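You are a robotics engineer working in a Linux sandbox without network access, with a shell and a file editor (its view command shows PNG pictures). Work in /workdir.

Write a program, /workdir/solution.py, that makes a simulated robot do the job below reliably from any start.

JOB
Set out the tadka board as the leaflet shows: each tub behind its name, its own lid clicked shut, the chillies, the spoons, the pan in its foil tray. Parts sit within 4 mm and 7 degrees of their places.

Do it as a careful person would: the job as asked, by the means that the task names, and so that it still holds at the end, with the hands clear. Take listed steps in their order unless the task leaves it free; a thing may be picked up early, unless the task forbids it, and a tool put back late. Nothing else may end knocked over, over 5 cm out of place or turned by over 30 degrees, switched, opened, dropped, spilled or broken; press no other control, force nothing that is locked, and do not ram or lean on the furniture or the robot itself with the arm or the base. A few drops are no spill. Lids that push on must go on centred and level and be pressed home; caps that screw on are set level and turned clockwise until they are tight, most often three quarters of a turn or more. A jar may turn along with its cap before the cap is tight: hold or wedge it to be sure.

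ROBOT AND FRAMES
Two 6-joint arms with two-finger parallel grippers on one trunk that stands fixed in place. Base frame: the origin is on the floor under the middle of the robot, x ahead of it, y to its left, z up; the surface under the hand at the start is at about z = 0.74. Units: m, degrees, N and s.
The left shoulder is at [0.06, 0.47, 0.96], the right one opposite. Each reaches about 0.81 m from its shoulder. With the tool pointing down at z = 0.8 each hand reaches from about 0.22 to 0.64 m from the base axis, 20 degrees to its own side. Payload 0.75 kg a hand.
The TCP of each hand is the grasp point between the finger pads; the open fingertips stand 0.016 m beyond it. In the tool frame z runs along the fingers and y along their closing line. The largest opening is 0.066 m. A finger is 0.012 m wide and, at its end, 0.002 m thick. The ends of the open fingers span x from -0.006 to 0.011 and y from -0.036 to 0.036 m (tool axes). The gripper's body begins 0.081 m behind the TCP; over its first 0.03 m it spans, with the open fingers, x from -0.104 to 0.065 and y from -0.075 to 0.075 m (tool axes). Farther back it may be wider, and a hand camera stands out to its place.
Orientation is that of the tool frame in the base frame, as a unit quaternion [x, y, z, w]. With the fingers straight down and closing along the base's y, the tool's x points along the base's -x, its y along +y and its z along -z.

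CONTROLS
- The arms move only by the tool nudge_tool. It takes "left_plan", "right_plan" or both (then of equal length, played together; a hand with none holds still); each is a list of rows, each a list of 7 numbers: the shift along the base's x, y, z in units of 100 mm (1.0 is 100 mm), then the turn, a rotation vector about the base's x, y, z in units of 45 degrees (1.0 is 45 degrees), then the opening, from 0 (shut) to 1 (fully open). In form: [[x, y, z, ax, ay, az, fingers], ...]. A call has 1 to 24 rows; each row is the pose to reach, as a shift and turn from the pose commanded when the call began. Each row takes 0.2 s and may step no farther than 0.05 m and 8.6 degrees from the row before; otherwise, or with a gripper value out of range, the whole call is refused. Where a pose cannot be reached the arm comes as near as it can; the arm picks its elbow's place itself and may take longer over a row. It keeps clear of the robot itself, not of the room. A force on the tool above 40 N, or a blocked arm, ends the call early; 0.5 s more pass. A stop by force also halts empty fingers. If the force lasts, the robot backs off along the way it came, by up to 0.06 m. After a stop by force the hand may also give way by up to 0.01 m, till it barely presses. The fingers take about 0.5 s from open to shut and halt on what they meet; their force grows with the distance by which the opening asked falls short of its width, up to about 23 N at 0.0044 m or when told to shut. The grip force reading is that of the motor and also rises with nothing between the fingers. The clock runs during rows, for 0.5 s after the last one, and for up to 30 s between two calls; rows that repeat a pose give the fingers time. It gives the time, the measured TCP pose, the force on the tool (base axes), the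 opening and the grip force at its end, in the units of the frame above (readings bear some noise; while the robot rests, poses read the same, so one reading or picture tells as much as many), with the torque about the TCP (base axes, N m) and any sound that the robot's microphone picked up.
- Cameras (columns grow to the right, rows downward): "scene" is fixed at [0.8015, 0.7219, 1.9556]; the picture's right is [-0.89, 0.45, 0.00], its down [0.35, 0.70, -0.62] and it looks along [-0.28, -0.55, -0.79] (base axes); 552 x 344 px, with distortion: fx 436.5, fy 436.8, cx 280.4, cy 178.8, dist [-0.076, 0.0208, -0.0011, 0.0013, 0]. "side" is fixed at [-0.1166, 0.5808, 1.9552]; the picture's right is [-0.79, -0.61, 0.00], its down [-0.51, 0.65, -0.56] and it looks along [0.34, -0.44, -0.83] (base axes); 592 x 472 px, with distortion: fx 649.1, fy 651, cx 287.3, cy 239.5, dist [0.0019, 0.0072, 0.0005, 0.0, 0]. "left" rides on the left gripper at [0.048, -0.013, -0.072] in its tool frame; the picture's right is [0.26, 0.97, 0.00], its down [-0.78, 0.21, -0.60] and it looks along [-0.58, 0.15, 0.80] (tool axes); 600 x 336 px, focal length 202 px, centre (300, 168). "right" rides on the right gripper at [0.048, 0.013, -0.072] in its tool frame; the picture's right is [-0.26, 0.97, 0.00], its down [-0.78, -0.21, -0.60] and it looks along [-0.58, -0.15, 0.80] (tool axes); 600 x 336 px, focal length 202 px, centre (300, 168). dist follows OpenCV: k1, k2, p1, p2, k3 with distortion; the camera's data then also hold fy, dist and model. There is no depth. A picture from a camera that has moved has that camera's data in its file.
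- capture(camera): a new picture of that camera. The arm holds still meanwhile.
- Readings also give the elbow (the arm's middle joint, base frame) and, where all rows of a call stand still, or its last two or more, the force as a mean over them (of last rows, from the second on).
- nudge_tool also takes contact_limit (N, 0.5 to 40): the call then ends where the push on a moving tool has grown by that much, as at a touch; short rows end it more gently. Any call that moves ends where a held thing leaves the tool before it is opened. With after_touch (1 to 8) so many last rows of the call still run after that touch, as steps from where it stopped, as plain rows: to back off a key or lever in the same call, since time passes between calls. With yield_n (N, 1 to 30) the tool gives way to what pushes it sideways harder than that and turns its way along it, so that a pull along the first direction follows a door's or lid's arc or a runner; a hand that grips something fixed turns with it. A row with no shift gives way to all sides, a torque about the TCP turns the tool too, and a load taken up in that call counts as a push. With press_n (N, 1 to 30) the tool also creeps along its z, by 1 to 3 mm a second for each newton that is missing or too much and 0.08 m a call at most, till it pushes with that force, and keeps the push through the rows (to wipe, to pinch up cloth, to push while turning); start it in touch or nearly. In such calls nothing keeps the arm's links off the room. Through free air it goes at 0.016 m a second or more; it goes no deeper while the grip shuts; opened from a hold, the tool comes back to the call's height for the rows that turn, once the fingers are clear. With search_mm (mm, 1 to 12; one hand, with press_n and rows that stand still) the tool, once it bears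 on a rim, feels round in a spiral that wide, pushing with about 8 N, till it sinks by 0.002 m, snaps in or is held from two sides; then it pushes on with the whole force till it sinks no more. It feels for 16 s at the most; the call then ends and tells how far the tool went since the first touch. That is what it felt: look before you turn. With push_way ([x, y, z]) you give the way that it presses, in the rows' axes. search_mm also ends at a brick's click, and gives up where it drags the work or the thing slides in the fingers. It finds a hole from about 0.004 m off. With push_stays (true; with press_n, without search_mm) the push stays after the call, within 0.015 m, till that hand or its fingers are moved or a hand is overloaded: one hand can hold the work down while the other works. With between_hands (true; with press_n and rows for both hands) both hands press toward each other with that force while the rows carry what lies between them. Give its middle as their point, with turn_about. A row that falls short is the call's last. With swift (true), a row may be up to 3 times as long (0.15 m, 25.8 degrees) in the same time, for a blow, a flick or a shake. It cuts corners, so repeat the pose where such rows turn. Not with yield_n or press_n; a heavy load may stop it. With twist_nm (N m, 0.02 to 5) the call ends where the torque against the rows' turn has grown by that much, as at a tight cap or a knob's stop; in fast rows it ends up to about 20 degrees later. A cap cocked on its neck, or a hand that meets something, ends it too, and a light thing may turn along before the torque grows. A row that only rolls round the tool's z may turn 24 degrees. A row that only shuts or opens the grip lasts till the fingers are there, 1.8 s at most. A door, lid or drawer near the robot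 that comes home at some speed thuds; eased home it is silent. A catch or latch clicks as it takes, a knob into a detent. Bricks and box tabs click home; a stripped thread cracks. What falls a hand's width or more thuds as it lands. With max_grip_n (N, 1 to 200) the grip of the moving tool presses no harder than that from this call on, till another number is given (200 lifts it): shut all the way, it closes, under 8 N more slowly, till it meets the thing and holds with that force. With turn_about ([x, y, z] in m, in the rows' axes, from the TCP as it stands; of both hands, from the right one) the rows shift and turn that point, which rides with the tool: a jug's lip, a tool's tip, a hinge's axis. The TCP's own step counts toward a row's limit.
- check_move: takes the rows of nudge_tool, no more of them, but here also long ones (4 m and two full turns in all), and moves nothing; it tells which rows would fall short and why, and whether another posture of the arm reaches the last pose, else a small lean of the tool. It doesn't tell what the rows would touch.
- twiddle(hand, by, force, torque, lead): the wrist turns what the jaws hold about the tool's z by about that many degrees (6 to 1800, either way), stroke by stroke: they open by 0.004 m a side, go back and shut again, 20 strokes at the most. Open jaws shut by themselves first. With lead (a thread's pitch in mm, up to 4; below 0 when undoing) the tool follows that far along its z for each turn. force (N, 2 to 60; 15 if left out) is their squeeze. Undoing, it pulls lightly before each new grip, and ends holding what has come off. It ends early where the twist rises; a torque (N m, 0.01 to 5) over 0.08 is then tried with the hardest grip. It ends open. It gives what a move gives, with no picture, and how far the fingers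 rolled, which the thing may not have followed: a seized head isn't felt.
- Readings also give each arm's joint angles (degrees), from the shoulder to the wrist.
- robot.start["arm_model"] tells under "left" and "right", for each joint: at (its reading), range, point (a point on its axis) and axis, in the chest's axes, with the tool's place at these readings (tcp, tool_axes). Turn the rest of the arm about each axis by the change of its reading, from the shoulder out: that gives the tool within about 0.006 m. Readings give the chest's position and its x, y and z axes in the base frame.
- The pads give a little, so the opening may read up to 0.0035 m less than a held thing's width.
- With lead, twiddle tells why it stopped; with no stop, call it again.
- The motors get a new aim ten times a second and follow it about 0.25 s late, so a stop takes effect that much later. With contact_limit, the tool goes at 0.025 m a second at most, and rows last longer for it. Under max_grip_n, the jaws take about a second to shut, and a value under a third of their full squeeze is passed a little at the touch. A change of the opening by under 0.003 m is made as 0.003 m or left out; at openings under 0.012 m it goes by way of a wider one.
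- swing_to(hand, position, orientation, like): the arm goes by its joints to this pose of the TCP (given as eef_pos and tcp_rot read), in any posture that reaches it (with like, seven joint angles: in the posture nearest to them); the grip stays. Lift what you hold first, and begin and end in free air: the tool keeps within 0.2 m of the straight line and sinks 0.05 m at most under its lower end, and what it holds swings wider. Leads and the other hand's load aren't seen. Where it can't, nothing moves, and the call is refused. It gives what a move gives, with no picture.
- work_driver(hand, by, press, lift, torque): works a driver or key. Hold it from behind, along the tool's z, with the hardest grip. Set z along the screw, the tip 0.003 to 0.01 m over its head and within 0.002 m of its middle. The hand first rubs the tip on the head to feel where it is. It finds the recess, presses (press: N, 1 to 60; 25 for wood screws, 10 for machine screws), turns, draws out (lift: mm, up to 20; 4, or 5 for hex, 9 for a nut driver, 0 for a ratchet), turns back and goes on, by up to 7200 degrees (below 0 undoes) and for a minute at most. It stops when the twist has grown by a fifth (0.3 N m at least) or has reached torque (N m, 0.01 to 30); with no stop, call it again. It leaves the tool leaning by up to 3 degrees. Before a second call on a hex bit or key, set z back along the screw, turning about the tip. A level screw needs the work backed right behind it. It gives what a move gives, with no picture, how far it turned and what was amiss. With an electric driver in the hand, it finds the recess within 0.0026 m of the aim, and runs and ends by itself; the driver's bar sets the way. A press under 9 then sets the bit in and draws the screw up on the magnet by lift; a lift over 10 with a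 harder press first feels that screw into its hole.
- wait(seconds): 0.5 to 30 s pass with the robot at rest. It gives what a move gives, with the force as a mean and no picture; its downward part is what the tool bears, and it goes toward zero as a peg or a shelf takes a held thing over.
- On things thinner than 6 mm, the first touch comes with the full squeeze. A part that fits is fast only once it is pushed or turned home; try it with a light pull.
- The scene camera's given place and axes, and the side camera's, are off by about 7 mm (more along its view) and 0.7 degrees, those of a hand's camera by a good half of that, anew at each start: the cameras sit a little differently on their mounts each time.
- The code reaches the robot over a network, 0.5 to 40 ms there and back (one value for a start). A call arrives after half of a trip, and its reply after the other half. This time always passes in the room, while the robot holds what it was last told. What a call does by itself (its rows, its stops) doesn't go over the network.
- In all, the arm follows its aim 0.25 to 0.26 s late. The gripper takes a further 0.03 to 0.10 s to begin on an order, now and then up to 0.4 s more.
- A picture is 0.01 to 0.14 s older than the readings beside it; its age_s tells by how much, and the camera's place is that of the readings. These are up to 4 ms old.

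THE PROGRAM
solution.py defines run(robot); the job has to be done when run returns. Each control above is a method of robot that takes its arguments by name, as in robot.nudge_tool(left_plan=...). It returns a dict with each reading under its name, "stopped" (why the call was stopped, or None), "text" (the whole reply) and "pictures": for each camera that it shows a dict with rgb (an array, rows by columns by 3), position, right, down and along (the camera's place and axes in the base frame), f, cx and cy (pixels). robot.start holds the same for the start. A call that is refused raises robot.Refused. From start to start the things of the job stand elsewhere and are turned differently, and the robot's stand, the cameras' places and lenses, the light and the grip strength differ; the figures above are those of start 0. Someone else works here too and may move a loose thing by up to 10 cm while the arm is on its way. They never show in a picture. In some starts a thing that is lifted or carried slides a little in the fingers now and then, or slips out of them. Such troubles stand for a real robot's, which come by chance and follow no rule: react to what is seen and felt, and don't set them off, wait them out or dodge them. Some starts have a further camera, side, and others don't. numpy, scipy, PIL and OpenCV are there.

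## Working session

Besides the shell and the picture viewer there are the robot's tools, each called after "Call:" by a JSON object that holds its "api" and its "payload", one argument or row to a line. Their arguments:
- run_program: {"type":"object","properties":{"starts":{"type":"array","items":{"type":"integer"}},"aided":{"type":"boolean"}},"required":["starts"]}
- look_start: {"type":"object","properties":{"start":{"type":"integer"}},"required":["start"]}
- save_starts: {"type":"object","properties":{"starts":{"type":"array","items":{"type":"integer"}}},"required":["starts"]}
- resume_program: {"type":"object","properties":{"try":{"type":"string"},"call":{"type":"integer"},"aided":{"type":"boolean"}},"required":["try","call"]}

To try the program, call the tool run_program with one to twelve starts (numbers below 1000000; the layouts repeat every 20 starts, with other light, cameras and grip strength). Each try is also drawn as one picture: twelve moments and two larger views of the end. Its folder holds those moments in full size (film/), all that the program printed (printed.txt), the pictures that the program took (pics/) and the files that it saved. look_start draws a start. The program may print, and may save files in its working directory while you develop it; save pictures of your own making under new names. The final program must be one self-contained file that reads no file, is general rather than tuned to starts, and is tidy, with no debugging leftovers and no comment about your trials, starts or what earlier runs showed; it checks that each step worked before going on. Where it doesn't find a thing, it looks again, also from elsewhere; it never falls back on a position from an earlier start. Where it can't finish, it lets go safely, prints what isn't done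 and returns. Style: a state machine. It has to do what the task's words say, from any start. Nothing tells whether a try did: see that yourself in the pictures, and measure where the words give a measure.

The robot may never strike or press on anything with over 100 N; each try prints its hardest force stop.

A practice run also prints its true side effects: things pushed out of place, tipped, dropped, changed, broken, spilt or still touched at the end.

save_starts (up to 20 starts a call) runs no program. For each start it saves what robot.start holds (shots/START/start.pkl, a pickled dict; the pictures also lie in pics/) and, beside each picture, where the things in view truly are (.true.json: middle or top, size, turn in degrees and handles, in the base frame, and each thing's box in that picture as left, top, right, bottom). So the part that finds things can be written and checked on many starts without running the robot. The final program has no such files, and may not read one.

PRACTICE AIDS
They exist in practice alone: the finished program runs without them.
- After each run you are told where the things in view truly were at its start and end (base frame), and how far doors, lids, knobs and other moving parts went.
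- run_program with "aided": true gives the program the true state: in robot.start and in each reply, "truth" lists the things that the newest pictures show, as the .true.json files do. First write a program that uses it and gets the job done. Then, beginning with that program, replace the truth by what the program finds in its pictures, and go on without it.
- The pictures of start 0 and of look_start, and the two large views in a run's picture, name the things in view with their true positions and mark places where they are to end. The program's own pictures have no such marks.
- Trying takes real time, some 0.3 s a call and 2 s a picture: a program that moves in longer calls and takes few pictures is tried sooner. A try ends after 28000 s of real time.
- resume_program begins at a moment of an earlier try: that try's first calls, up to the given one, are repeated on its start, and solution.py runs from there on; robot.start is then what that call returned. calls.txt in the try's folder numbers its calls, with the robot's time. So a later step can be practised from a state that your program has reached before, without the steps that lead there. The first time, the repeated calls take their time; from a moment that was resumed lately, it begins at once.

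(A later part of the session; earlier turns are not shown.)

View /workdir/view/a.png

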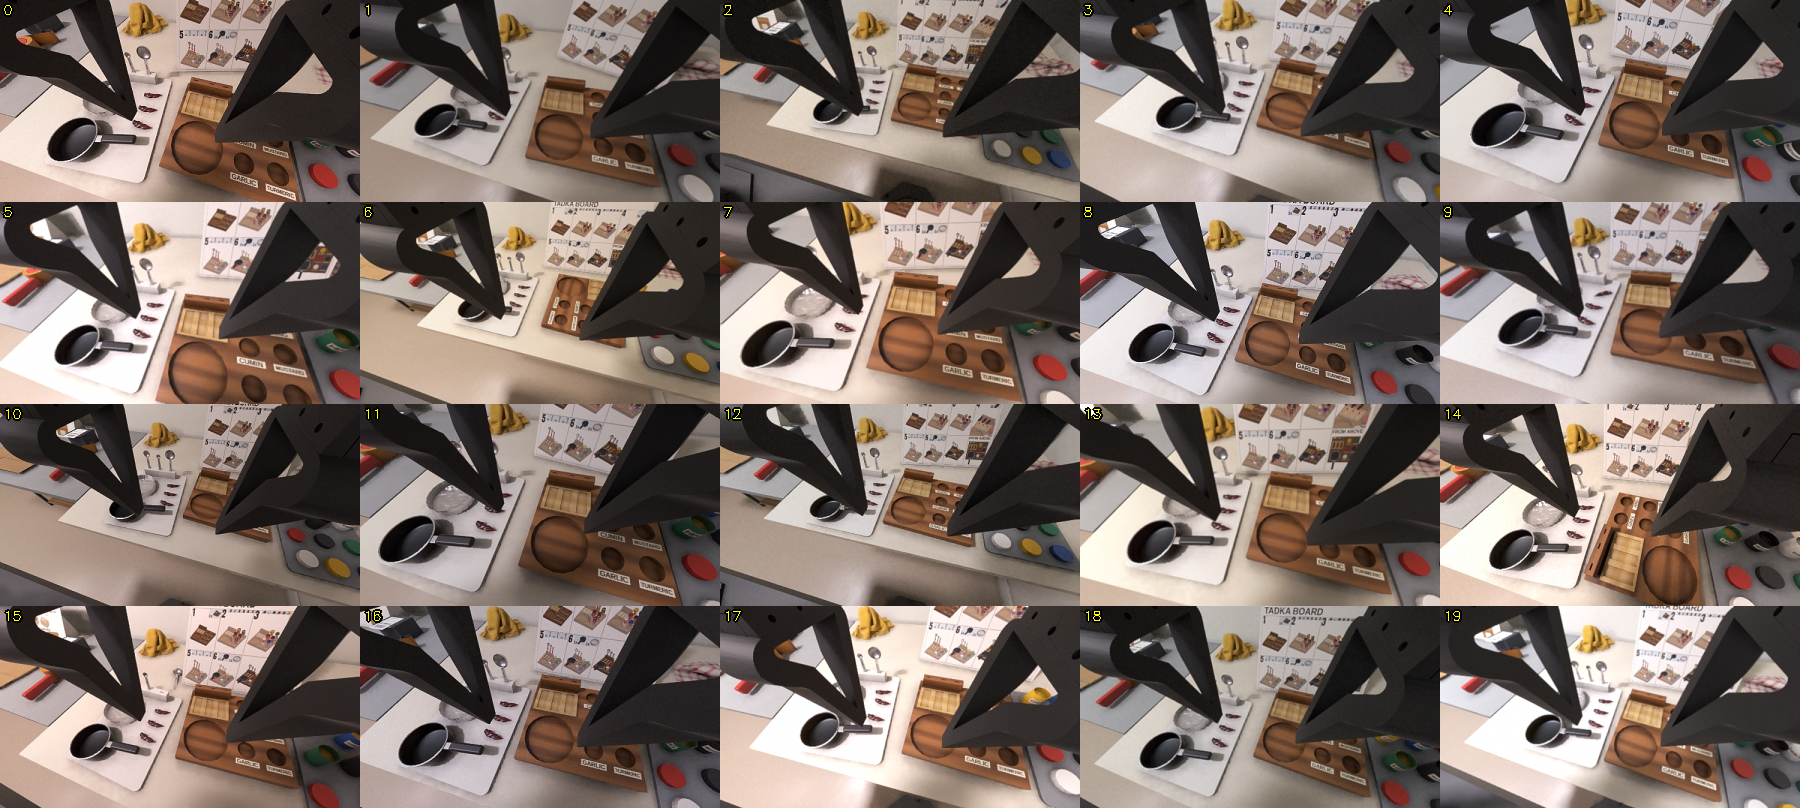

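```bash
cd /workdir && python - <<'EOF'
p='src/10_geometry.py'; s=open(p).read()
a=s.index('def joints_for')
s=s[:a]+'''def joints_for(hand, tools):
    """The elbow-up joint angles for tool poses; out of reach the elbow angle falls below its bend."""
    x, y, z = np.moveaxis(tools[..., :3, 3] - tools[..., :3, 2] * WRIST_TO_TCP - shoulder(hand), -1, 0)
    cosine = (x * x + y * y + z * z - UPPER_LENGTH ** 2 - FOREARM ** 2) / (2 * UPPER_LENGTH * FOREARM)
    bend = np.arccos(np.clip(cosine, -1, 1))
    upper = np.arctan2(np.hypot(x, y), z) - np.arctan2(FOREARM * np.sin(bend), UPPER_LENGTH + FOREARM * np.cos(bend))
    waist = np.arctan2(y, x)
    c, s, down, out = (value[..., None] for value in (np.cos(waist), np.sin(waist),
                                                      np.cos(upper + bend), np.sin(upper + bend)))
    radial = c * tools[..., 0, :3] + s * tools[..., 1, :3]
    sideways = c * tools[..., 1, :3] - s * tools[..., 0, :3]
    under, along = down * radial - out * tools[..., 2, :3], out * radial + down * tools[..., 2, :3]
    return np.stack([waist, upper - UPPER_BEND, bend + UPPER_BEND - np.maximum(0, cosine - 1),
                     np.arctan2(sideways[..., 2], under[..., 2]), np.arccos(np.clip(along[..., 2], -1, 1)),
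                     np.arctan2(along[..., 1], -along[..., 0])], -1)


def slack(joints):
    """How far the joints are from their stops, from the stretched arm and from the straight wrist."""
    return np.minimum(joints - JOINT_RANGE[0], JOINT_RANGE[1] - joints).min(-1)
'''
s=s.replace('''WRIST_TO_TCP = 0.1998
''','''WRIST_TO_TCP = 0.1998
JOINT_RANGE = np.array([[-170, -100, 20, -150, 13, -170], [170, 69, 170, 150, 123, 170]]) * DEG
''')
open(p,'w').write(s)
p='src/30_arm.py'; s=open(p).read()
s=s.replace('''        if not taut.any():
            return
''','''        if not taut.any() or np.abs(lag).max() > 4 * DEG:
            return
''')
s=s.replace('''            if self.reply["stopped"]:
                self.servo.aim = forward(self.hand, self.q + self.servo.sag)[0]
                self.servo.loosen(aim=6 * MM)
                return self.reply["stopped"]
''','''            stopped = self.reply["stopped"] or ("out of reach" if "out of reach" in self.reply["text"] else None)
            if stopped:
                self.servo.aim = forward(self.hand, self.q + self.servo.sag)[0]
                self.servo.loosen(aim=6 * MM)
                return stopped
''')
s=s.replace('''    def aims_along(self, tools):
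        joints = np.array([self.q] + [self.calibration.joints(self.hand, tool) for tool in tools])
''','''    def joints(self, tools):
        return self.calibration.joints(self.hand, np.asarray(tools))

    def can_follow(self, tools):
        joints = self.joints(tools)
        return slack(joints).min() > 0 and np.abs(np.diff(joints, axis=0)).max(initial=0) < 40 * DEG

    def aims_along(self, tools):
        joints = np.vstack([self.q, self.joints(tools)])
''')
open(p,'w').write(s)
EOF
cd dev && python - <<'EOF'
from util import *
rng=np.random.default_rng(0); q=np.c_[rng.uniform(-1,1,5),rng.uniform(-.5,1,5),rng.uniform(.5,2,5),rng.uniform(-2,2,5),rng.uniform(.3,2,5),rng.uniform(-3,3,5)]
T=np.array([forward('left',x)[0] for x in q]); print(abs(joints_for('left',T)-q).max(),abs(joints_for('left',T[0])-q[0]).max())
S=[(0.36,-0.10,1.00,20,10),(0.42,-0.06,0.93,80,15),(0.40,-0.12,0.90,-20,30),(0.46,-0.10,0.93,45,25),(0.32,-0.32,0.97,0,5),(0.42,-0.32,0.96,0,15),(0.54,-0.32,0.96,0,20),(0.50,-0.42,0.96,80,15),(0.50,-0.26,0.96,-70,15),(0.56,-0.30,0.96,140,10)]
for dx,dy in((-.05,-.08),(.08,.03),(.08,-.08),(-.05,.03)):
  for h,sg in SIDES.items():
    P=[pose([x+dx,-sg*y+dy,z],tool_rotation(-sg*a*DEG,l*DEG)) for x,y,z,a,l in S]
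    print(dx,dy,h,np.array([slack(joints_for(h,np.array(steps_along(h,[a,b],.03)))).min()/DEG for a,b in zip(P[:1]+P,P)]).round())
EOF
grep -h "out of reach" -A3 /workdir/runs/009_start20/calls.txt | head -5; python - <<'EOF'
import pickle
L=pickle.load(open('/workdir/runs/009_start20/log.pkl','rb')); print(L[61][2]['text'][:420]); print([k for k in L[61][2]])
EOF
```

```text
1.5543122344752192e-15 1.5543122344752192e-15
-0.05 -0.08 left [41. 30. 31. 35. 37. 46. 44. 40. 34. 30.]
-0.05 -0.08 right [54. 43. 25. 22. 26. 37. 37. 37. 41. 35.]
0.08 0.03 left [ 44.  28.  29.  33.  38.  46.  37.  36.  22. -25.]
0.08 0.03 right [ 30.   2.   8.  28.  30.  48.  33.  34. -11. -31.]
0.08 -0.08 left [ -9. -21. -19.  15.  20.  49.  28.  29. -20. -37.]
0.08 -0.08 right [ 49.  35.  30.  28.  36.  44.  39.  35.  31. -23.]
-0.05 0.03 left [51. 46. 29. 25. 28. 41. 38. 38. 42. 35.]
-0.05 0.03 right [47. 39. 34. 30. 32. 43. 41. 39. 39. 33.]
time: 99.6
left_eef_pos: [0.5117, 0.3006, 0.8771]
left_tcp_rot: [0.163, 0.908, -0.054, 0.382]
left_contact_force: [2.7, -0.8, -2.5]
left_ft_torque: [0.01, -0.08, 0.05]
left_gripper_width: 0.066
left_grip_force: 0.0
left_joint angles: [21.5, 14.7, 0.0, 121.7, -125.7, 2.8, 125.9]
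left_elbow: [0.185, 0.4209, 1.235]
left hand out of reach, approached as far as the arm can: row 5 (row 5: the arm can't take that pose from 
['stopped', 'text', 'time', 'left_eef_pos', 'left_tcp_rot', 'left_contact_force', 'left_ft_torque', 'left_gripper_width', 'left_grip_force', 'left_joint angles', 'left_elbow', 'left hand out of reach, approached as far as the arm can', 'right_eef_pos', 'right_tcp_rot', 'right_contact_force', 'right_ft_torque', 'right_gripper_width', 'right_grip_force', 'right_joint angles', 'right_elbow', "left joints allow a turn about the tool's z of", 'chest position', 'chest axes', 'truth', 'pictures']
```

```bash
cd /workdir && python - <<'EOF'
p='src/30_arm.py'; s=open(p).read()
s=s.replace('''        if not taut.any() or np.abs(lag).max() > 4 * DEG:
            return
''','''        if np.abs(lag).max() > 4 * DEG:
            self.lose_track(q)
            return
        if not taut.any():
            return
''')
s=s.replace('''    def learn(self, q, change, travel):''','''    def lose_track(self, q):
        self.aim = forward(self.hand, q + self.sag)[0]
        self.loosen(aim=6 * MM)

    def learn(self, q, change, travel):''')
s=s.replace('''                self.servo.aim = forward(self.hand, self.q + self.servo.sag)[0]
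                self.servo.loosen(aim=6 * MM)
                return stopped''','''                self.servo.lose_track(self.q)
                return stopped''')
open(p,'w').write(s)
EOF
cat exp/common.py - > exp/survey1.py <<'EOF'
def run(robot):
    L=Lab(robot)
    try:
        bx,by=L.cal.board[:2,3]; dx=np.clip(bx-.47,-.03,.08)
        S=[(0.36,-0.10,1.00,20,10),(0.42,-0.08,0.94,80,15),(0.40,-0.14,0.93,-20,30),(0.46,-0.10,0.93,45,25),(0.30,-0.32,0.97,0,5),(0.40,-0.32,0.96,0,15),(0.52,-0.32,0.96,0,20),(0.48,-0.42,0.96,80,15),(0.48,-0.26,0.96,-70,15),(0.53,-0.30,0.96,140,5)]
        for h,o in(('right','left'),('left','right')):
            a=L.arms[h]; sg=-SIDES[h]; L.arms[o].move(shifted(L.arms[o].tool,[0,0,.03]),T(0.30,0.40*sg,1.05,-20*sg,0))
            for x,y,z,az,l in S:
                t=T(x+dx,y*sg+by,z,az*sg,l)
                while slack(a.joints(t))<8*DEG: t=shifted(t,.01*unit((shoulder(h)-t[:3,3])*[1,1,0]))
                if not a.can_follow(steps_along(h,[a.tool,t],.03)): print('skip',h,x,y); continue
                a.move(t,stride=.04); L.see(a,'survey')
    finally: L.done()
EOF
python dev/build.py exp/survey1.py
```

```text
(no output)
```

Call:
{"api": "run_program", "payload": {
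  "starts": [6,10,14,15,17,19,29,13],
  "aided": true
}}

```text
start 6: the program ran to its end; ended at 87 s after 47 calls; force stops 0; side effects: none; picture: runs/010_start6/film.png
truly, at the start (base frame, m): tadka board middle [0.569, -0.021, 0.771], turned 176.0 degrees; ghee tub middle [0.672, -0.231, 0.773], turned -33.0 degrees; hing tub middle [0.577, -0.245, 0.773], turned -90.0 degrees; cumin tub middle [0.657, -0.405, 0.773], turned -90.0 degrees; mustard tub middle [0.577, -0.325, 0.773], turned -90.0 degrees; garlic tub middle [0.577, -0.405, 0.773], turned -90.0 degrees; turmeric tub middle [0.656, -0.338, 0.773], turned -123.0 degrees; large ghee spoon middle [0.674, 0.265, 0.818], turned -90.0 degrees; medium cumin spoon middle [0.672, 0.369, 0.811], turned -90.0 degrees; small hing spoon middle [0.669, 0.317, 0.806], turned -90.0 degrees; foil drip tray middle [0.566, 0.373, 0.762], turned -90.0 degrees; black tadka pan middle [0.44, 0.329, 0.77], turned -82.0 degrees; whole chilli middle [0.499, 0.239, 0.755], turned -99.0 degrees; whole chilli middle [0.552, 0.238, 0.755], turned -90.0 degrees; whole chilli middle [0.604, 0.238, 0.755], turned -81.0 degrees; yellow lid middle [0.417, -0.325, 0.755], turned 90.0 degrees
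truly, at the end (base frame, m): tadka board middle [0.569, -0.021, 0.771], turned 176.0 degrees; ghee tub middle [0.672, -0.231, 0.773], turned -33.0 degrees; hing tub middle [0.577, -0.245, 0.773], turned -90.0 degrees; cumin tub middle [0.657, -0.405, 0.773], turned -90.0 degrees; mustard tub middle [0.577, -0.325, 0.773], turned -90.0 degrees; garlic tub middle [0.577, -0.405, 0.773], turned -90.0 degrees; turmeric tub middle [0.656, -0.338, 0.773], turned -123.0 degrees; large ghee spoon middle [0.674, 0.265, 0.818], turned -90.0 degrees; medium cumin spoon middle [0.672, 0.369, 0.811], turned -90.0 degrees; small hing spoon middle [0.669, 0.317, 0.806], turned -90.0 degrees; foil drip tray middle [0.566, 0.373, 0.762], turned -90.0 degrees; black tadka pan middle [0.44, 0.329, 0.77], turned -82.0 degrees; whole chilli middle [0.499, 0.239, 0.755], turned -99.0 degrees; whole chilli middle [0.552, 0.238, 0.755], turned -90.0 degrees; whole chilli middle [0.604, 0.238, 0.755], turned -81.0 degrees; yellow lid middle [0.417, -0.325, 0.755], turned 90.0 degrees

start 10: the program ran to its end; ended at 87 s after 47 calls; force stops 0; side effects: none; picture: runs/010_start10/film.png
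truly, at the start (base frame, m): tadka board middle [0.585, -0.076, 0.771], turned -94.0 degrees; ghee tub middle [0.654, -0.299, 0.773], turned -89.0 degrees; hing tub middle [0.574, -0.3, 0.773], turned -89.0 degrees; cumin tub middle [0.656, -0.459, 0.773], turned -89.0 degrees; mustard tub middle [0.556, -0.369, 0.773], turned 102.0 degrees; garlic tub middle [0.576, -0.46, 0.773], turned -89.0 degrees; turmeric tub middle [0.655, -0.379, 0.773], turned -89.0 degrees; large ghee spoon middle [0.679, 0.189, 0.818], turned -87.0 degrees; medium cumin spoon middle [0.67, 0.293, 0.811], turned -87.0 degrees; small hing spoon middle [0.671, 0.241, 0.806], turned -87.0 degrees; foil drip tray middle [0.564, 0.291, 0.762], turned -87.0 degrees; black tadka pan middle [0.441, 0.239, 0.77], turned -79.0 degrees; whole chilli middle [0.505, 0.153, 0.755], turned -96.0 degrees; whole chilli middle [0.558, 0.155, 0.755], turned -87.0 degrees; whole chilli middle [0.61, 0.158, 0.755], turned -78.0 degrees; yellow lid middle [0.415, -0.381, 0.755], turned 91.0 degrees
truly, at the end (base frame, m): tadka board middle [0.585, -0.076, 0.771], turned -94.0 degrees; ghee tub middle [0.654, -0.299, 0.773], turned -89.0 degrees; hing tub middle [0.574, -0.3, 0.773], turned -89.0 degrees; cumin tub middle [0.656, -0.459, 0.773], turned -89.0 degrees; mustard tub middle [0.556, -0.369, 0.773], turned 102.0 degrees; garlic tub middle [0.576, -0.46, 0.773], turned -89.0 degrees; turmeric tub middle [0.655, -0.379, 0.773], turned -89.0 degrees; large ghee spoon middle [0.679, 0.189, 0.818], turned -87.0 degrees; medium cumin spoon middle [0.67, 0.293, 0.811], turned -87.0 degrees; small hing spoon middle [0.671, 0.241, 0.806], turned -87.0 degrees; foil drip tray middle [0.564, 0.291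, 0.762], turned -87.0 degrees; black tadka pan middle [0.441, 0.239, 0.77], turned -79.0 degrees; whole chilli middle [0.505, 0.153, 0.755], turned -96.0 degrees; whole chilli middle [0.558, 0.155, 0.755], turned -87.0 degrees; whole chilli middle [0.61, 0.158, 0.755], turned -78.0 degrees; yellow lid middle [0.415, -0.381, 0.755], turned 91.0 degrees

start 14: the program ran to its end; ended at 87 s after 47 calls; force stops 0; side effects: none; picture: runs/010_start14/film.png
truly, at the start (base frame, m): tadka board middle [0.441, 0.026, 0.771], turned -2.0 degrees; ghee tub middle [0.588, -0.182, 0.773], turned -163.0 degrees; hing tub middle [0.492, -0.18, 0.773], turned -87.0 degrees; cumin tub middle [0.579, -0.336, 0.773], turned -87.0 degrees; mustard tub middle [0.495, -0.26, 0.773], turned -87.0 degrees; garlic tub middle [0.499, -0.339, 0.773], turned -87.0 degrees; turmeric tub middle [0.575, -0.256, 0.773], turned -87.0 degrees; large ghee spoon middle [0.569, 0.281, 0.818], turned -84.0 degrees; medium cumin spoon middle [0.556, 0.385, 0.811], turned -84.0 degrees; small hing spoon middle [0.559, 0.333, 0.806], turned -84.0 degrees; foil drip tray middle [0.451, 0.378, 0.762], turned -84.0 degrees; black tadka pan middle [0.33, 0.321, 0.77], turned -76.0 degrees; whole chilli middle [0.398, 0.237, 0.755], turned -93.0 degrees; whole chilli middle [0.45, 0.242, 0.755], turned -84.0 degrees; whole chilli middle [0.502, 0.247, 0.755], turned -75.0 degrees; yellow lid middle [0.328, -0.286, 0.755], turned 96.0 degrees
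truly, at the end (base frame, m): tadka board middle [0.441, 0.026, 0.771], turned -2.0 degrees; ghee tub middle [0.588, -0.182, 0.773], turned -163.0 degrees; hing tub middle [0.492, -0.18, 0.773], turned -87.0 degrees; cumin tub middle [0.579, -0.336, 0.773], turned -87.0 degrees; mustard tub middle [0.495, -0.26, 0.773], turned -87.0 degrees; garlic tub middle [0.499, -0.339, 0.773], turned -87.0 degrees; turmeric tub middle [0.575, -0.256, 0.773], turned -87.0 degrees; large ghee spoon middle [0.569, 0.281, 0.818], turned -84.0 degrees; medium cumin spoon middle [0.556, 0.385, 0.811], turned -84.0 degrees; small hing spoon middle [0.559, 0.333, 0.806], turned -84.0 degrees; foil drip tray middle [0.451, 0.378, 0.762], turned -84.0 degrees; black tadka pan middle [0.33, 0.321, 0.77], turned -76.0 degrees; whole chilli middle [0.398, 0.237, 0.755], turned -93.0 degrees; whole chilli middle [0.45, 0.242, 0.755], turned -84.0 degrees; whole chilli middle [0.502, 0.247, 0.755], turned -75.0 degrees; yellow lid middle [0.328, -0.286, 0.755], turned 96.0 degrees

start 15: the program ran to its end; ended at 87 s after 47 calls; force stops 0; side effects: none; picture: runs/010_start15/film.png
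truly, at the start (base frame, m): tadka board middle [0.509, 0.029, 0.771], turned -86.0 degrees; ghee tub middle [0.568, -0.183, 0.773], turned 162.0 degrees; hing tub middle [0.482, -0.184, 0.773], turned 76.0 degrees; cumin tub middle [0.557, -0.355, 0.773], turned -90.0 degrees; mustard tub middle [0.483, -0.262, 0.773], turned 36.0 degrees; garlic tub middle [0.477, -0.355, 0.773], turned -90.0 degrees; turmeric tub middle [0.557, -0.275, 0.773], turned -90.0 degrees; large ghee spoon middle [0.694, 0.278, 0.743], turned -78.0 degrees; medium cumin spoon middle [0.571, 0.388, 0.811], turned -92.0 degrees; small hing spoon middle [0.567, 0.336, 0.806], turned -92.0 degrees; foil drip tray middle [0.466, 0.396, 0.762], turned -92.0 degrees; black tadka pan middle [0.338, 0.355, 0.77], turned -84.0 degrees; whole chilli middle [0.395, 0.263, 0.755], turned -101.0 degrees; whole chilli middle [0.447, 0.261, 0.755], turned -92.0 degrees; whole chilli middle [0.5, 0.259, 0.755], turned -83.0 degrees; yellow lid middle [0.317, -0.275, 0.755], turned 90.0 degrees
truly, at the end (base frame, m): tadka board middle [0.509, 0.029, 0.771], turned -86.0 degrees; ghee tub middle [0.568, -0.183, 0.773], turned 162.0 degrees; hing tub middle [0.482, -0.184, 0.773], turned 76.0 degrees; cumin tub middle [0.557, -0.355, 0.773], turned -90.0 degrees; mustard tub middle [0.483, -0.262, 0.773], turned 36.0 degrees; garlic tub middle [0.477, -0.355, 0.773], turned -90.0 degrees; turmeric tub middle [0.557, -0.275, 0.773], turned -90.0 degrees; large ghee spoon middle [0.694, 0.278, 0.743], turned -78.0 degrees; medium cumin spoon middle [0.571, 0.388, 0.811], turned -92.0 degrees; small hing spoon middle [0.567, 0.336, 0.806], turned -92.0 degrees; foil drip tray middle [0.466, 0.396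, 0.762], turned -92.0 degrees; black tadka pan middle [0.338, 0.355, 0.77], turned -84.0 degrees; whole chilli middle [0.395, 0.263, 0.755], turned -101.0 degrees; whole chilli middle [0.447, 0.261, 0.755], turned -92.0 degrees; whole chilli middle [0.5, 0.259, 0.755], turned -83.0 degrees; yellow lid middle [0.317, -0.275, 0.755], turned 90.0 degrees

start 17: the program ran to its end; ended at 87 s after 47 calls; force stops 0; side effects: none; picture: runs/010_start17/film.png
truly, at the start (base frame, m): tadka board middle [0.485, -0.03, 0.771], turned -93.0 degrees; ghee tub middle [0.607, -0.245, 0.773], turned -90.0 degrees; hing tub middle [0.533, -0.255, 0.773], turned -15.0 degrees; cumin tub middle [0.607, -0.405, 0.773], turned -90.0 degrees; mustard tub middle [0.527, -0.325, 0.773], turned -90.0 degrees; garlic tub middle [0.527, -0.405, 0.773], turned -90.0 degrees; turmeric tub middle [0.618, -0.327, 0.773], turned -98.0 degrees; large ghee spoon middle [0.621, 0.26, 0.818], turned -87.0 degrees; medium cumin spoon middle [0.612, 0.364, 0.811], turned -87.0 degrees; small hing spoon middle [0.612, 0.312, 0.806], turned -87.0 degrees; foil drip tray middle [0.506, 0.361, 0.762], turned -87.0 degrees; black tadka pan middle [0.383, 0.309, 0.77], turned -79.0 degrees; whole chilli middle [0.448, 0.223, 0.755], turned -96.0 degrees; whole chilli middle [0.51, 0.22, 0.755], turned -98.0 degrees; whole chilli middle [0.552, 0.229, 0.755], turned -78.0 degrees; yellow lid middle [0.367, -0.325, 0.755], turned 90.0 degrees
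truly, at the end (base frame, m): tadka board middle [0.485, -0.03, 0.771], turned -93.0 degrees; ghee tub middle [0.607, -0.245, 0.773], turned -90.0 degrees; hing tub middle [0.533, -0.255, 0.773], turned -15.0 degrees; cumin tub middle [0.607, -0.405, 0.773], turned -90.0 degrees; mustard tub middle [0.527, -0.325, 0.773], turned -90.0 degrees; garlic tub middle [0.527, -0.405, 0.773], turned -90.0 degrees; turmeric tub middle [0.618, -0.327, 0.773], turned -98.0 degrees; large ghee spoon middle [0.621, 0.26, 0.818], turned -87.0 degrees; medium cumin spoon middle [0.612, 0.364, 0.811], turned -87.0 degrees; small hing spoon middle [0.612, 0.312, 0.806], turned -87.0 degrees; foil drip tray middle [0.506, 0.361, 0.762], turned -87.0 degrees; black tadka pan middle [0.383, 0.309, 0.77], turned -79.0 degrees; whole chilli middle [0.448, 0.223, 0.755], turned -96.0 degrees; whole chilli middle [0.51, 0.22, 0.755], turned -98.0 degrees; whole chilli middle [0.552, 0.229, 0.755], turned -78.0 degrees; yellow lid middle [0.367, -0.325, 0.755], turned 90.0 degrees

start 19: the program ran to its end; ended at 88 s after 47 calls; force stops 0; side effects: none; picture: runs/010_start19/film.png
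truly, at the start (base frame, m): tadka board middle [0.433, -0.08, 0.771], turned -92.0 degrees; ghee tub middle [0.557, -0.295, 0.773], turned -90.0 degrees; hing tub middle [0.484, -0.312, 0.773], turned 102.0 degrees; cumin tub middle [0.567, -0.465, 0.773], turned 152.0 degrees; mustard tub middle [0.477, -0.375, 0.773], turned -90.0 degrees; garlic tub middle [0.482, -0.444, 0.773], turned -144.0 degrees; turmeric tub middle [0.557, -0.375, 0.773], turned -90.0 degrees; large ghee spoon middle [0.581, 0.171, 0.818], turned -88.0 degrees; medium cumin spoon middle [0.575, 0.275, 0.811], turned -88.0 degrees; small hing spoon middle [0.574, 0.223, 0.806], turned -88.0 degrees; foil drip tray middle [0.469, 0.275, 0.762], turned -88.0 degrees; black tadka pan middle [0.344, 0.226, 0.77], turned -80.0 degrees; whole chilli middle [0.407, 0.138, 0.755], turned -97.0 degrees; whole chilli middle [0.46, 0.14, 0.755], turned -88.0 degrees; whole chilli middle [0.512, 0.142, 0.755], turned -79.0 degrees; yellow lid middle [0.317, -0.375, 0.755], turned 90.0 degrees
truly, at the end (base frame, m): tadka board middle [0.433, -0.08, 0.771], turned -92.0 degrees; ghee tub middle [0.557, -0.295, 0.773], turned -90.0 degrees; hing tub middle [0.484, -0.312, 0.773], turned 102.0 degrees; cumin tub middle [0.567, -0.465, 0.773], turned 152.0 degrees; mustard tub middle [0.477, -0.375, 0.773], turned -90.0 degrees; garlic tub middle [0.482, -0.444, 0.773], turned -144.0 degrees; turmeric tub middle [0.557, -0.375, 0.773], turned -90.0 degrees; large ghee spoon middle [0.581, 0.171, 0.818], turned -88.0 degrees; medium cumin spoon middle [0.575, 0.275, 0.811], turned -88.0 degrees; small hing spoon middle [0.574, 0.223, 0.806], turned -88.0 degrees; foil drip tray middle [0.469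, 0.275, 0.762], turned -88.0 degrees; black tadka pan middle [0.344, 0.226, 0.77], turned -80.0 degrees; whole chilli middle [0.407, 0.138, 0.755], turned -97.0 degrees; whole chilli middle [0.46, 0.14, 0.755], turned -88.0 degrees; whole chilli middle [0.512, 0.142, 0.755], turned -79.0 degrees; yellow lid middle [0.317, -0.375, 0.755], turned 90.0 degrees

start 29: the program ran to its end; ended at 88 s after 47 calls; force stops 0; side effects: none; picture: runs/010_start29/film.png
truly, at the start (base frame, m): tadka board middle [0.51, -0.031, 0.771], turned -88.0 degrees; ghee tub middle [0.607, -0.245, 0.773], turned -90.0 degrees; hing tub middle [0.527, -0.245, 0.773], turned -90.0 degrees; cumin tub middle [0.607, -0.405, 0.773], turned -90.0 degrees; mustard tub middle [0.527, -0.325, 0.773], turned -90.0 degrees; garlic tub middle [0.527, -0.405, 0.773], turned -90.0 degrees; turmeric tub middle [0.592, -0.314, 0.773], turned -94.0 degrees; large ghee spoon middle [0.622, 0.219, 0.818], turned -94.0 degrees; medium cumin spoon middle [0.625, 0.323, 0.811], turned -94.0 degrees; small hing spoon middle [0.62, 0.271, 0.806], turned -94.0 degrees; foil drip tray middle [0.52, 0.333, 0.762], turned -94.0 degrees; black tadka pan middle [0.391, 0.296, 0.77], turned -86.0 degrees; whole chilli middle [0.446, 0.203, 0.755], turned -103.0 degrees; whole chilli middle [0.498, 0.199, 0.755], turned -94.0 degrees; whole chilli middle [0.555, 0.19, 0.755], turned 117.0 degrees; yellow lid middle [0.367, -0.325, 0.755], turned 90.0 degrees
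truly, at the end (base frame, m): tadka board middle [0.51, -0.031, 0.771], turned -88.0 degrees; ghee tub middle [0.607, -0.245, 0.773], turned -90.0 degrees; hing tub middle [0.527, -0.245, 0.773], turned -90.0 degrees; cumin tub middle [0.607, -0.405, 0.773], turned -90.0 degrees; mustard tub middle [0.527, -0.325, 0.773], turned -90.0 degrees; garlic tub middle [0.527, -0.405, 0.773], turned -90.0 degrees; turmeric tub middle [0.592, -0.314, 0.773], turned -94.0 degrees; large ghee spoon middle [0.622, 0.219, 0.818], turned -94.0 degrees; medium cumin spoon middle [0.625, 0.323, 0.811], turned -94.0 degrees; small hing spoon middle [0.62, 0.271, 0.806], turned -94.0 degrees; foil drip tray middle [0.52, 0.333, 0.762], turned -94.0 degrees; black tadka pan middle [0.391, 0.296, 0.77], turned -86.0 degrees; whole chilli middle [0.446, 0.203, 0.755], turned -103.0 degrees; whole chilli middle [0.498, 0.199, 0.755], turned -94.0 degrees; whole chilli middle [0.555, 0.19, 0.755], turned 117.0 degrees; yellow lid middle [0.367, -0.325, 0.755], turned 90.0 degrees

start 13: the program ran to its end; ended at 87 s after 47 calls; force stops 0; side effects: none; picture: runs/010_start13/film.png
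truly, at the start (base frame, m): tadka board middle [0.464, 0.018, 0.771], turned -93.0 degrees; ghee tub middle [0.557, -0.195, 0.773], turned -90.0 degrees; hing tub middle [0.477, -0.195, 0.773], turned -90.0 degrees; cumin tub middle [0.576, -0.364, 0.773], turned -120.0 degrees; mustard tub middle [0.477, -0.275, 0.773], turned -90.0 degrees; garlic tub middle [0.477, -0.355, 0.773], turned -90.0 degrees; turmeric tub middle [0.566, -0.26, 0.773], turned -47.0 degrees; large ghee spoon middle [0.58, 0.288, 0.818], turned -89.0 degrees; medium cumin spoon middle [0.574, 0.392, 0.811], turned -89.0 degrees; small hing spoon middle [0.573, 0.34, 0.806], turned -89.0 degrees; foil drip tray middle [0.469, 0.394, 0.762], turned -89.0 degrees; black tadka pan middle [0.344, 0.346, 0.77], turned -81.0 degrees; whole chilli middle [0.405, 0.258, 0.755], turned -98.0 degrees; whole chilli middle [0.458, 0.259, 0.755], turned -89.0 degrees; whole chilli middle [0.51, 0.26, 0.755], turned -80.0 degrees; yellow lid middle [0.317, -0.275, 0.755], turned 90.0 degrees
truly, at the end (base frame, m): tadka board middle [0.464, 0.018, 0.771], turned -93.0 degrees; ghee tub middle [0.557, -0.195, 0.773], turned -90.0 degrees; hing tub middle [0.477, -0.195, 0.773], turned -90.0 degrees; cumin tub middle [0.576, -0.364, 0.773], turned -120.0 degrees; mustard tub middle [0.477, -0.275, 0.773], turned -90.0 degrees; garlic tub middle [0.477, -0.355, 0.773], turned -90.0 degrees; turmeric tub middle [0.566, -0.26, 0.773], turned -47.0 degrees; large ghee spoon middle [0.58, 0.288, 0.818], turned -89.0 degrees; medium cumin spoon middle [0.574, 0.392, 0.811], turned -89.0 degrees; small hing spoon middle [0.573, 0.34, 0.806], turned -89.0 degrees; foil drip tray middle [0.469, 0.394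, 0.762], turned -89.0 degrees; black tadka pan middle [0.344, 0.346, 0.77], turned -81.0 degrees; whole chilli middle [0.405, 0.258, 0.755], turned -98.0 degrees; whole chilli middle [0.458, 0.259, 0.755], turned -89.0 degrees; whole chilli middle [0.51, 0.26, 0.755], turned -80.0 degrees; yellow lid middle [0.317, -0.275, 0.755], turned 90.0 degrees
```

```bash
cd /workdir && ls && wc -l src/*.py dev/*.py exp/*.py
```

```text
dev
exp
pics
runs
shots
solution.py
src
start0
tools
view
   156 src/10_geometry.py
   267 src/20_vision.py
    40 src/25_board.py
    35 src/27_gripper.py
   269 src/30_arm.py
    87 dev/ba_board.py
     7 dev/build.py
    13 dev/err1.py
    43 dev/err2.py
    34 dev/fric.py
    32 dev/fric2.py
    21 dev/grip1.py
    16 dev/grip2.py
    26 dev/grip3.py
    17 dev/grip4.py
    23 dev/grip5.py
    13 dev/harness.py
    21 dev/k.py
   767 dev/lib.py
    48 dev/shape1.py
     9 dev/st.py
    17 dev/st2.py
    89 dev/util.py
    39 exp/cal1.py
    52 exp/close1.py
    28 exp/common.py
    23 exp/stair.py
    41 exp/survey1.py
  2233 total
```

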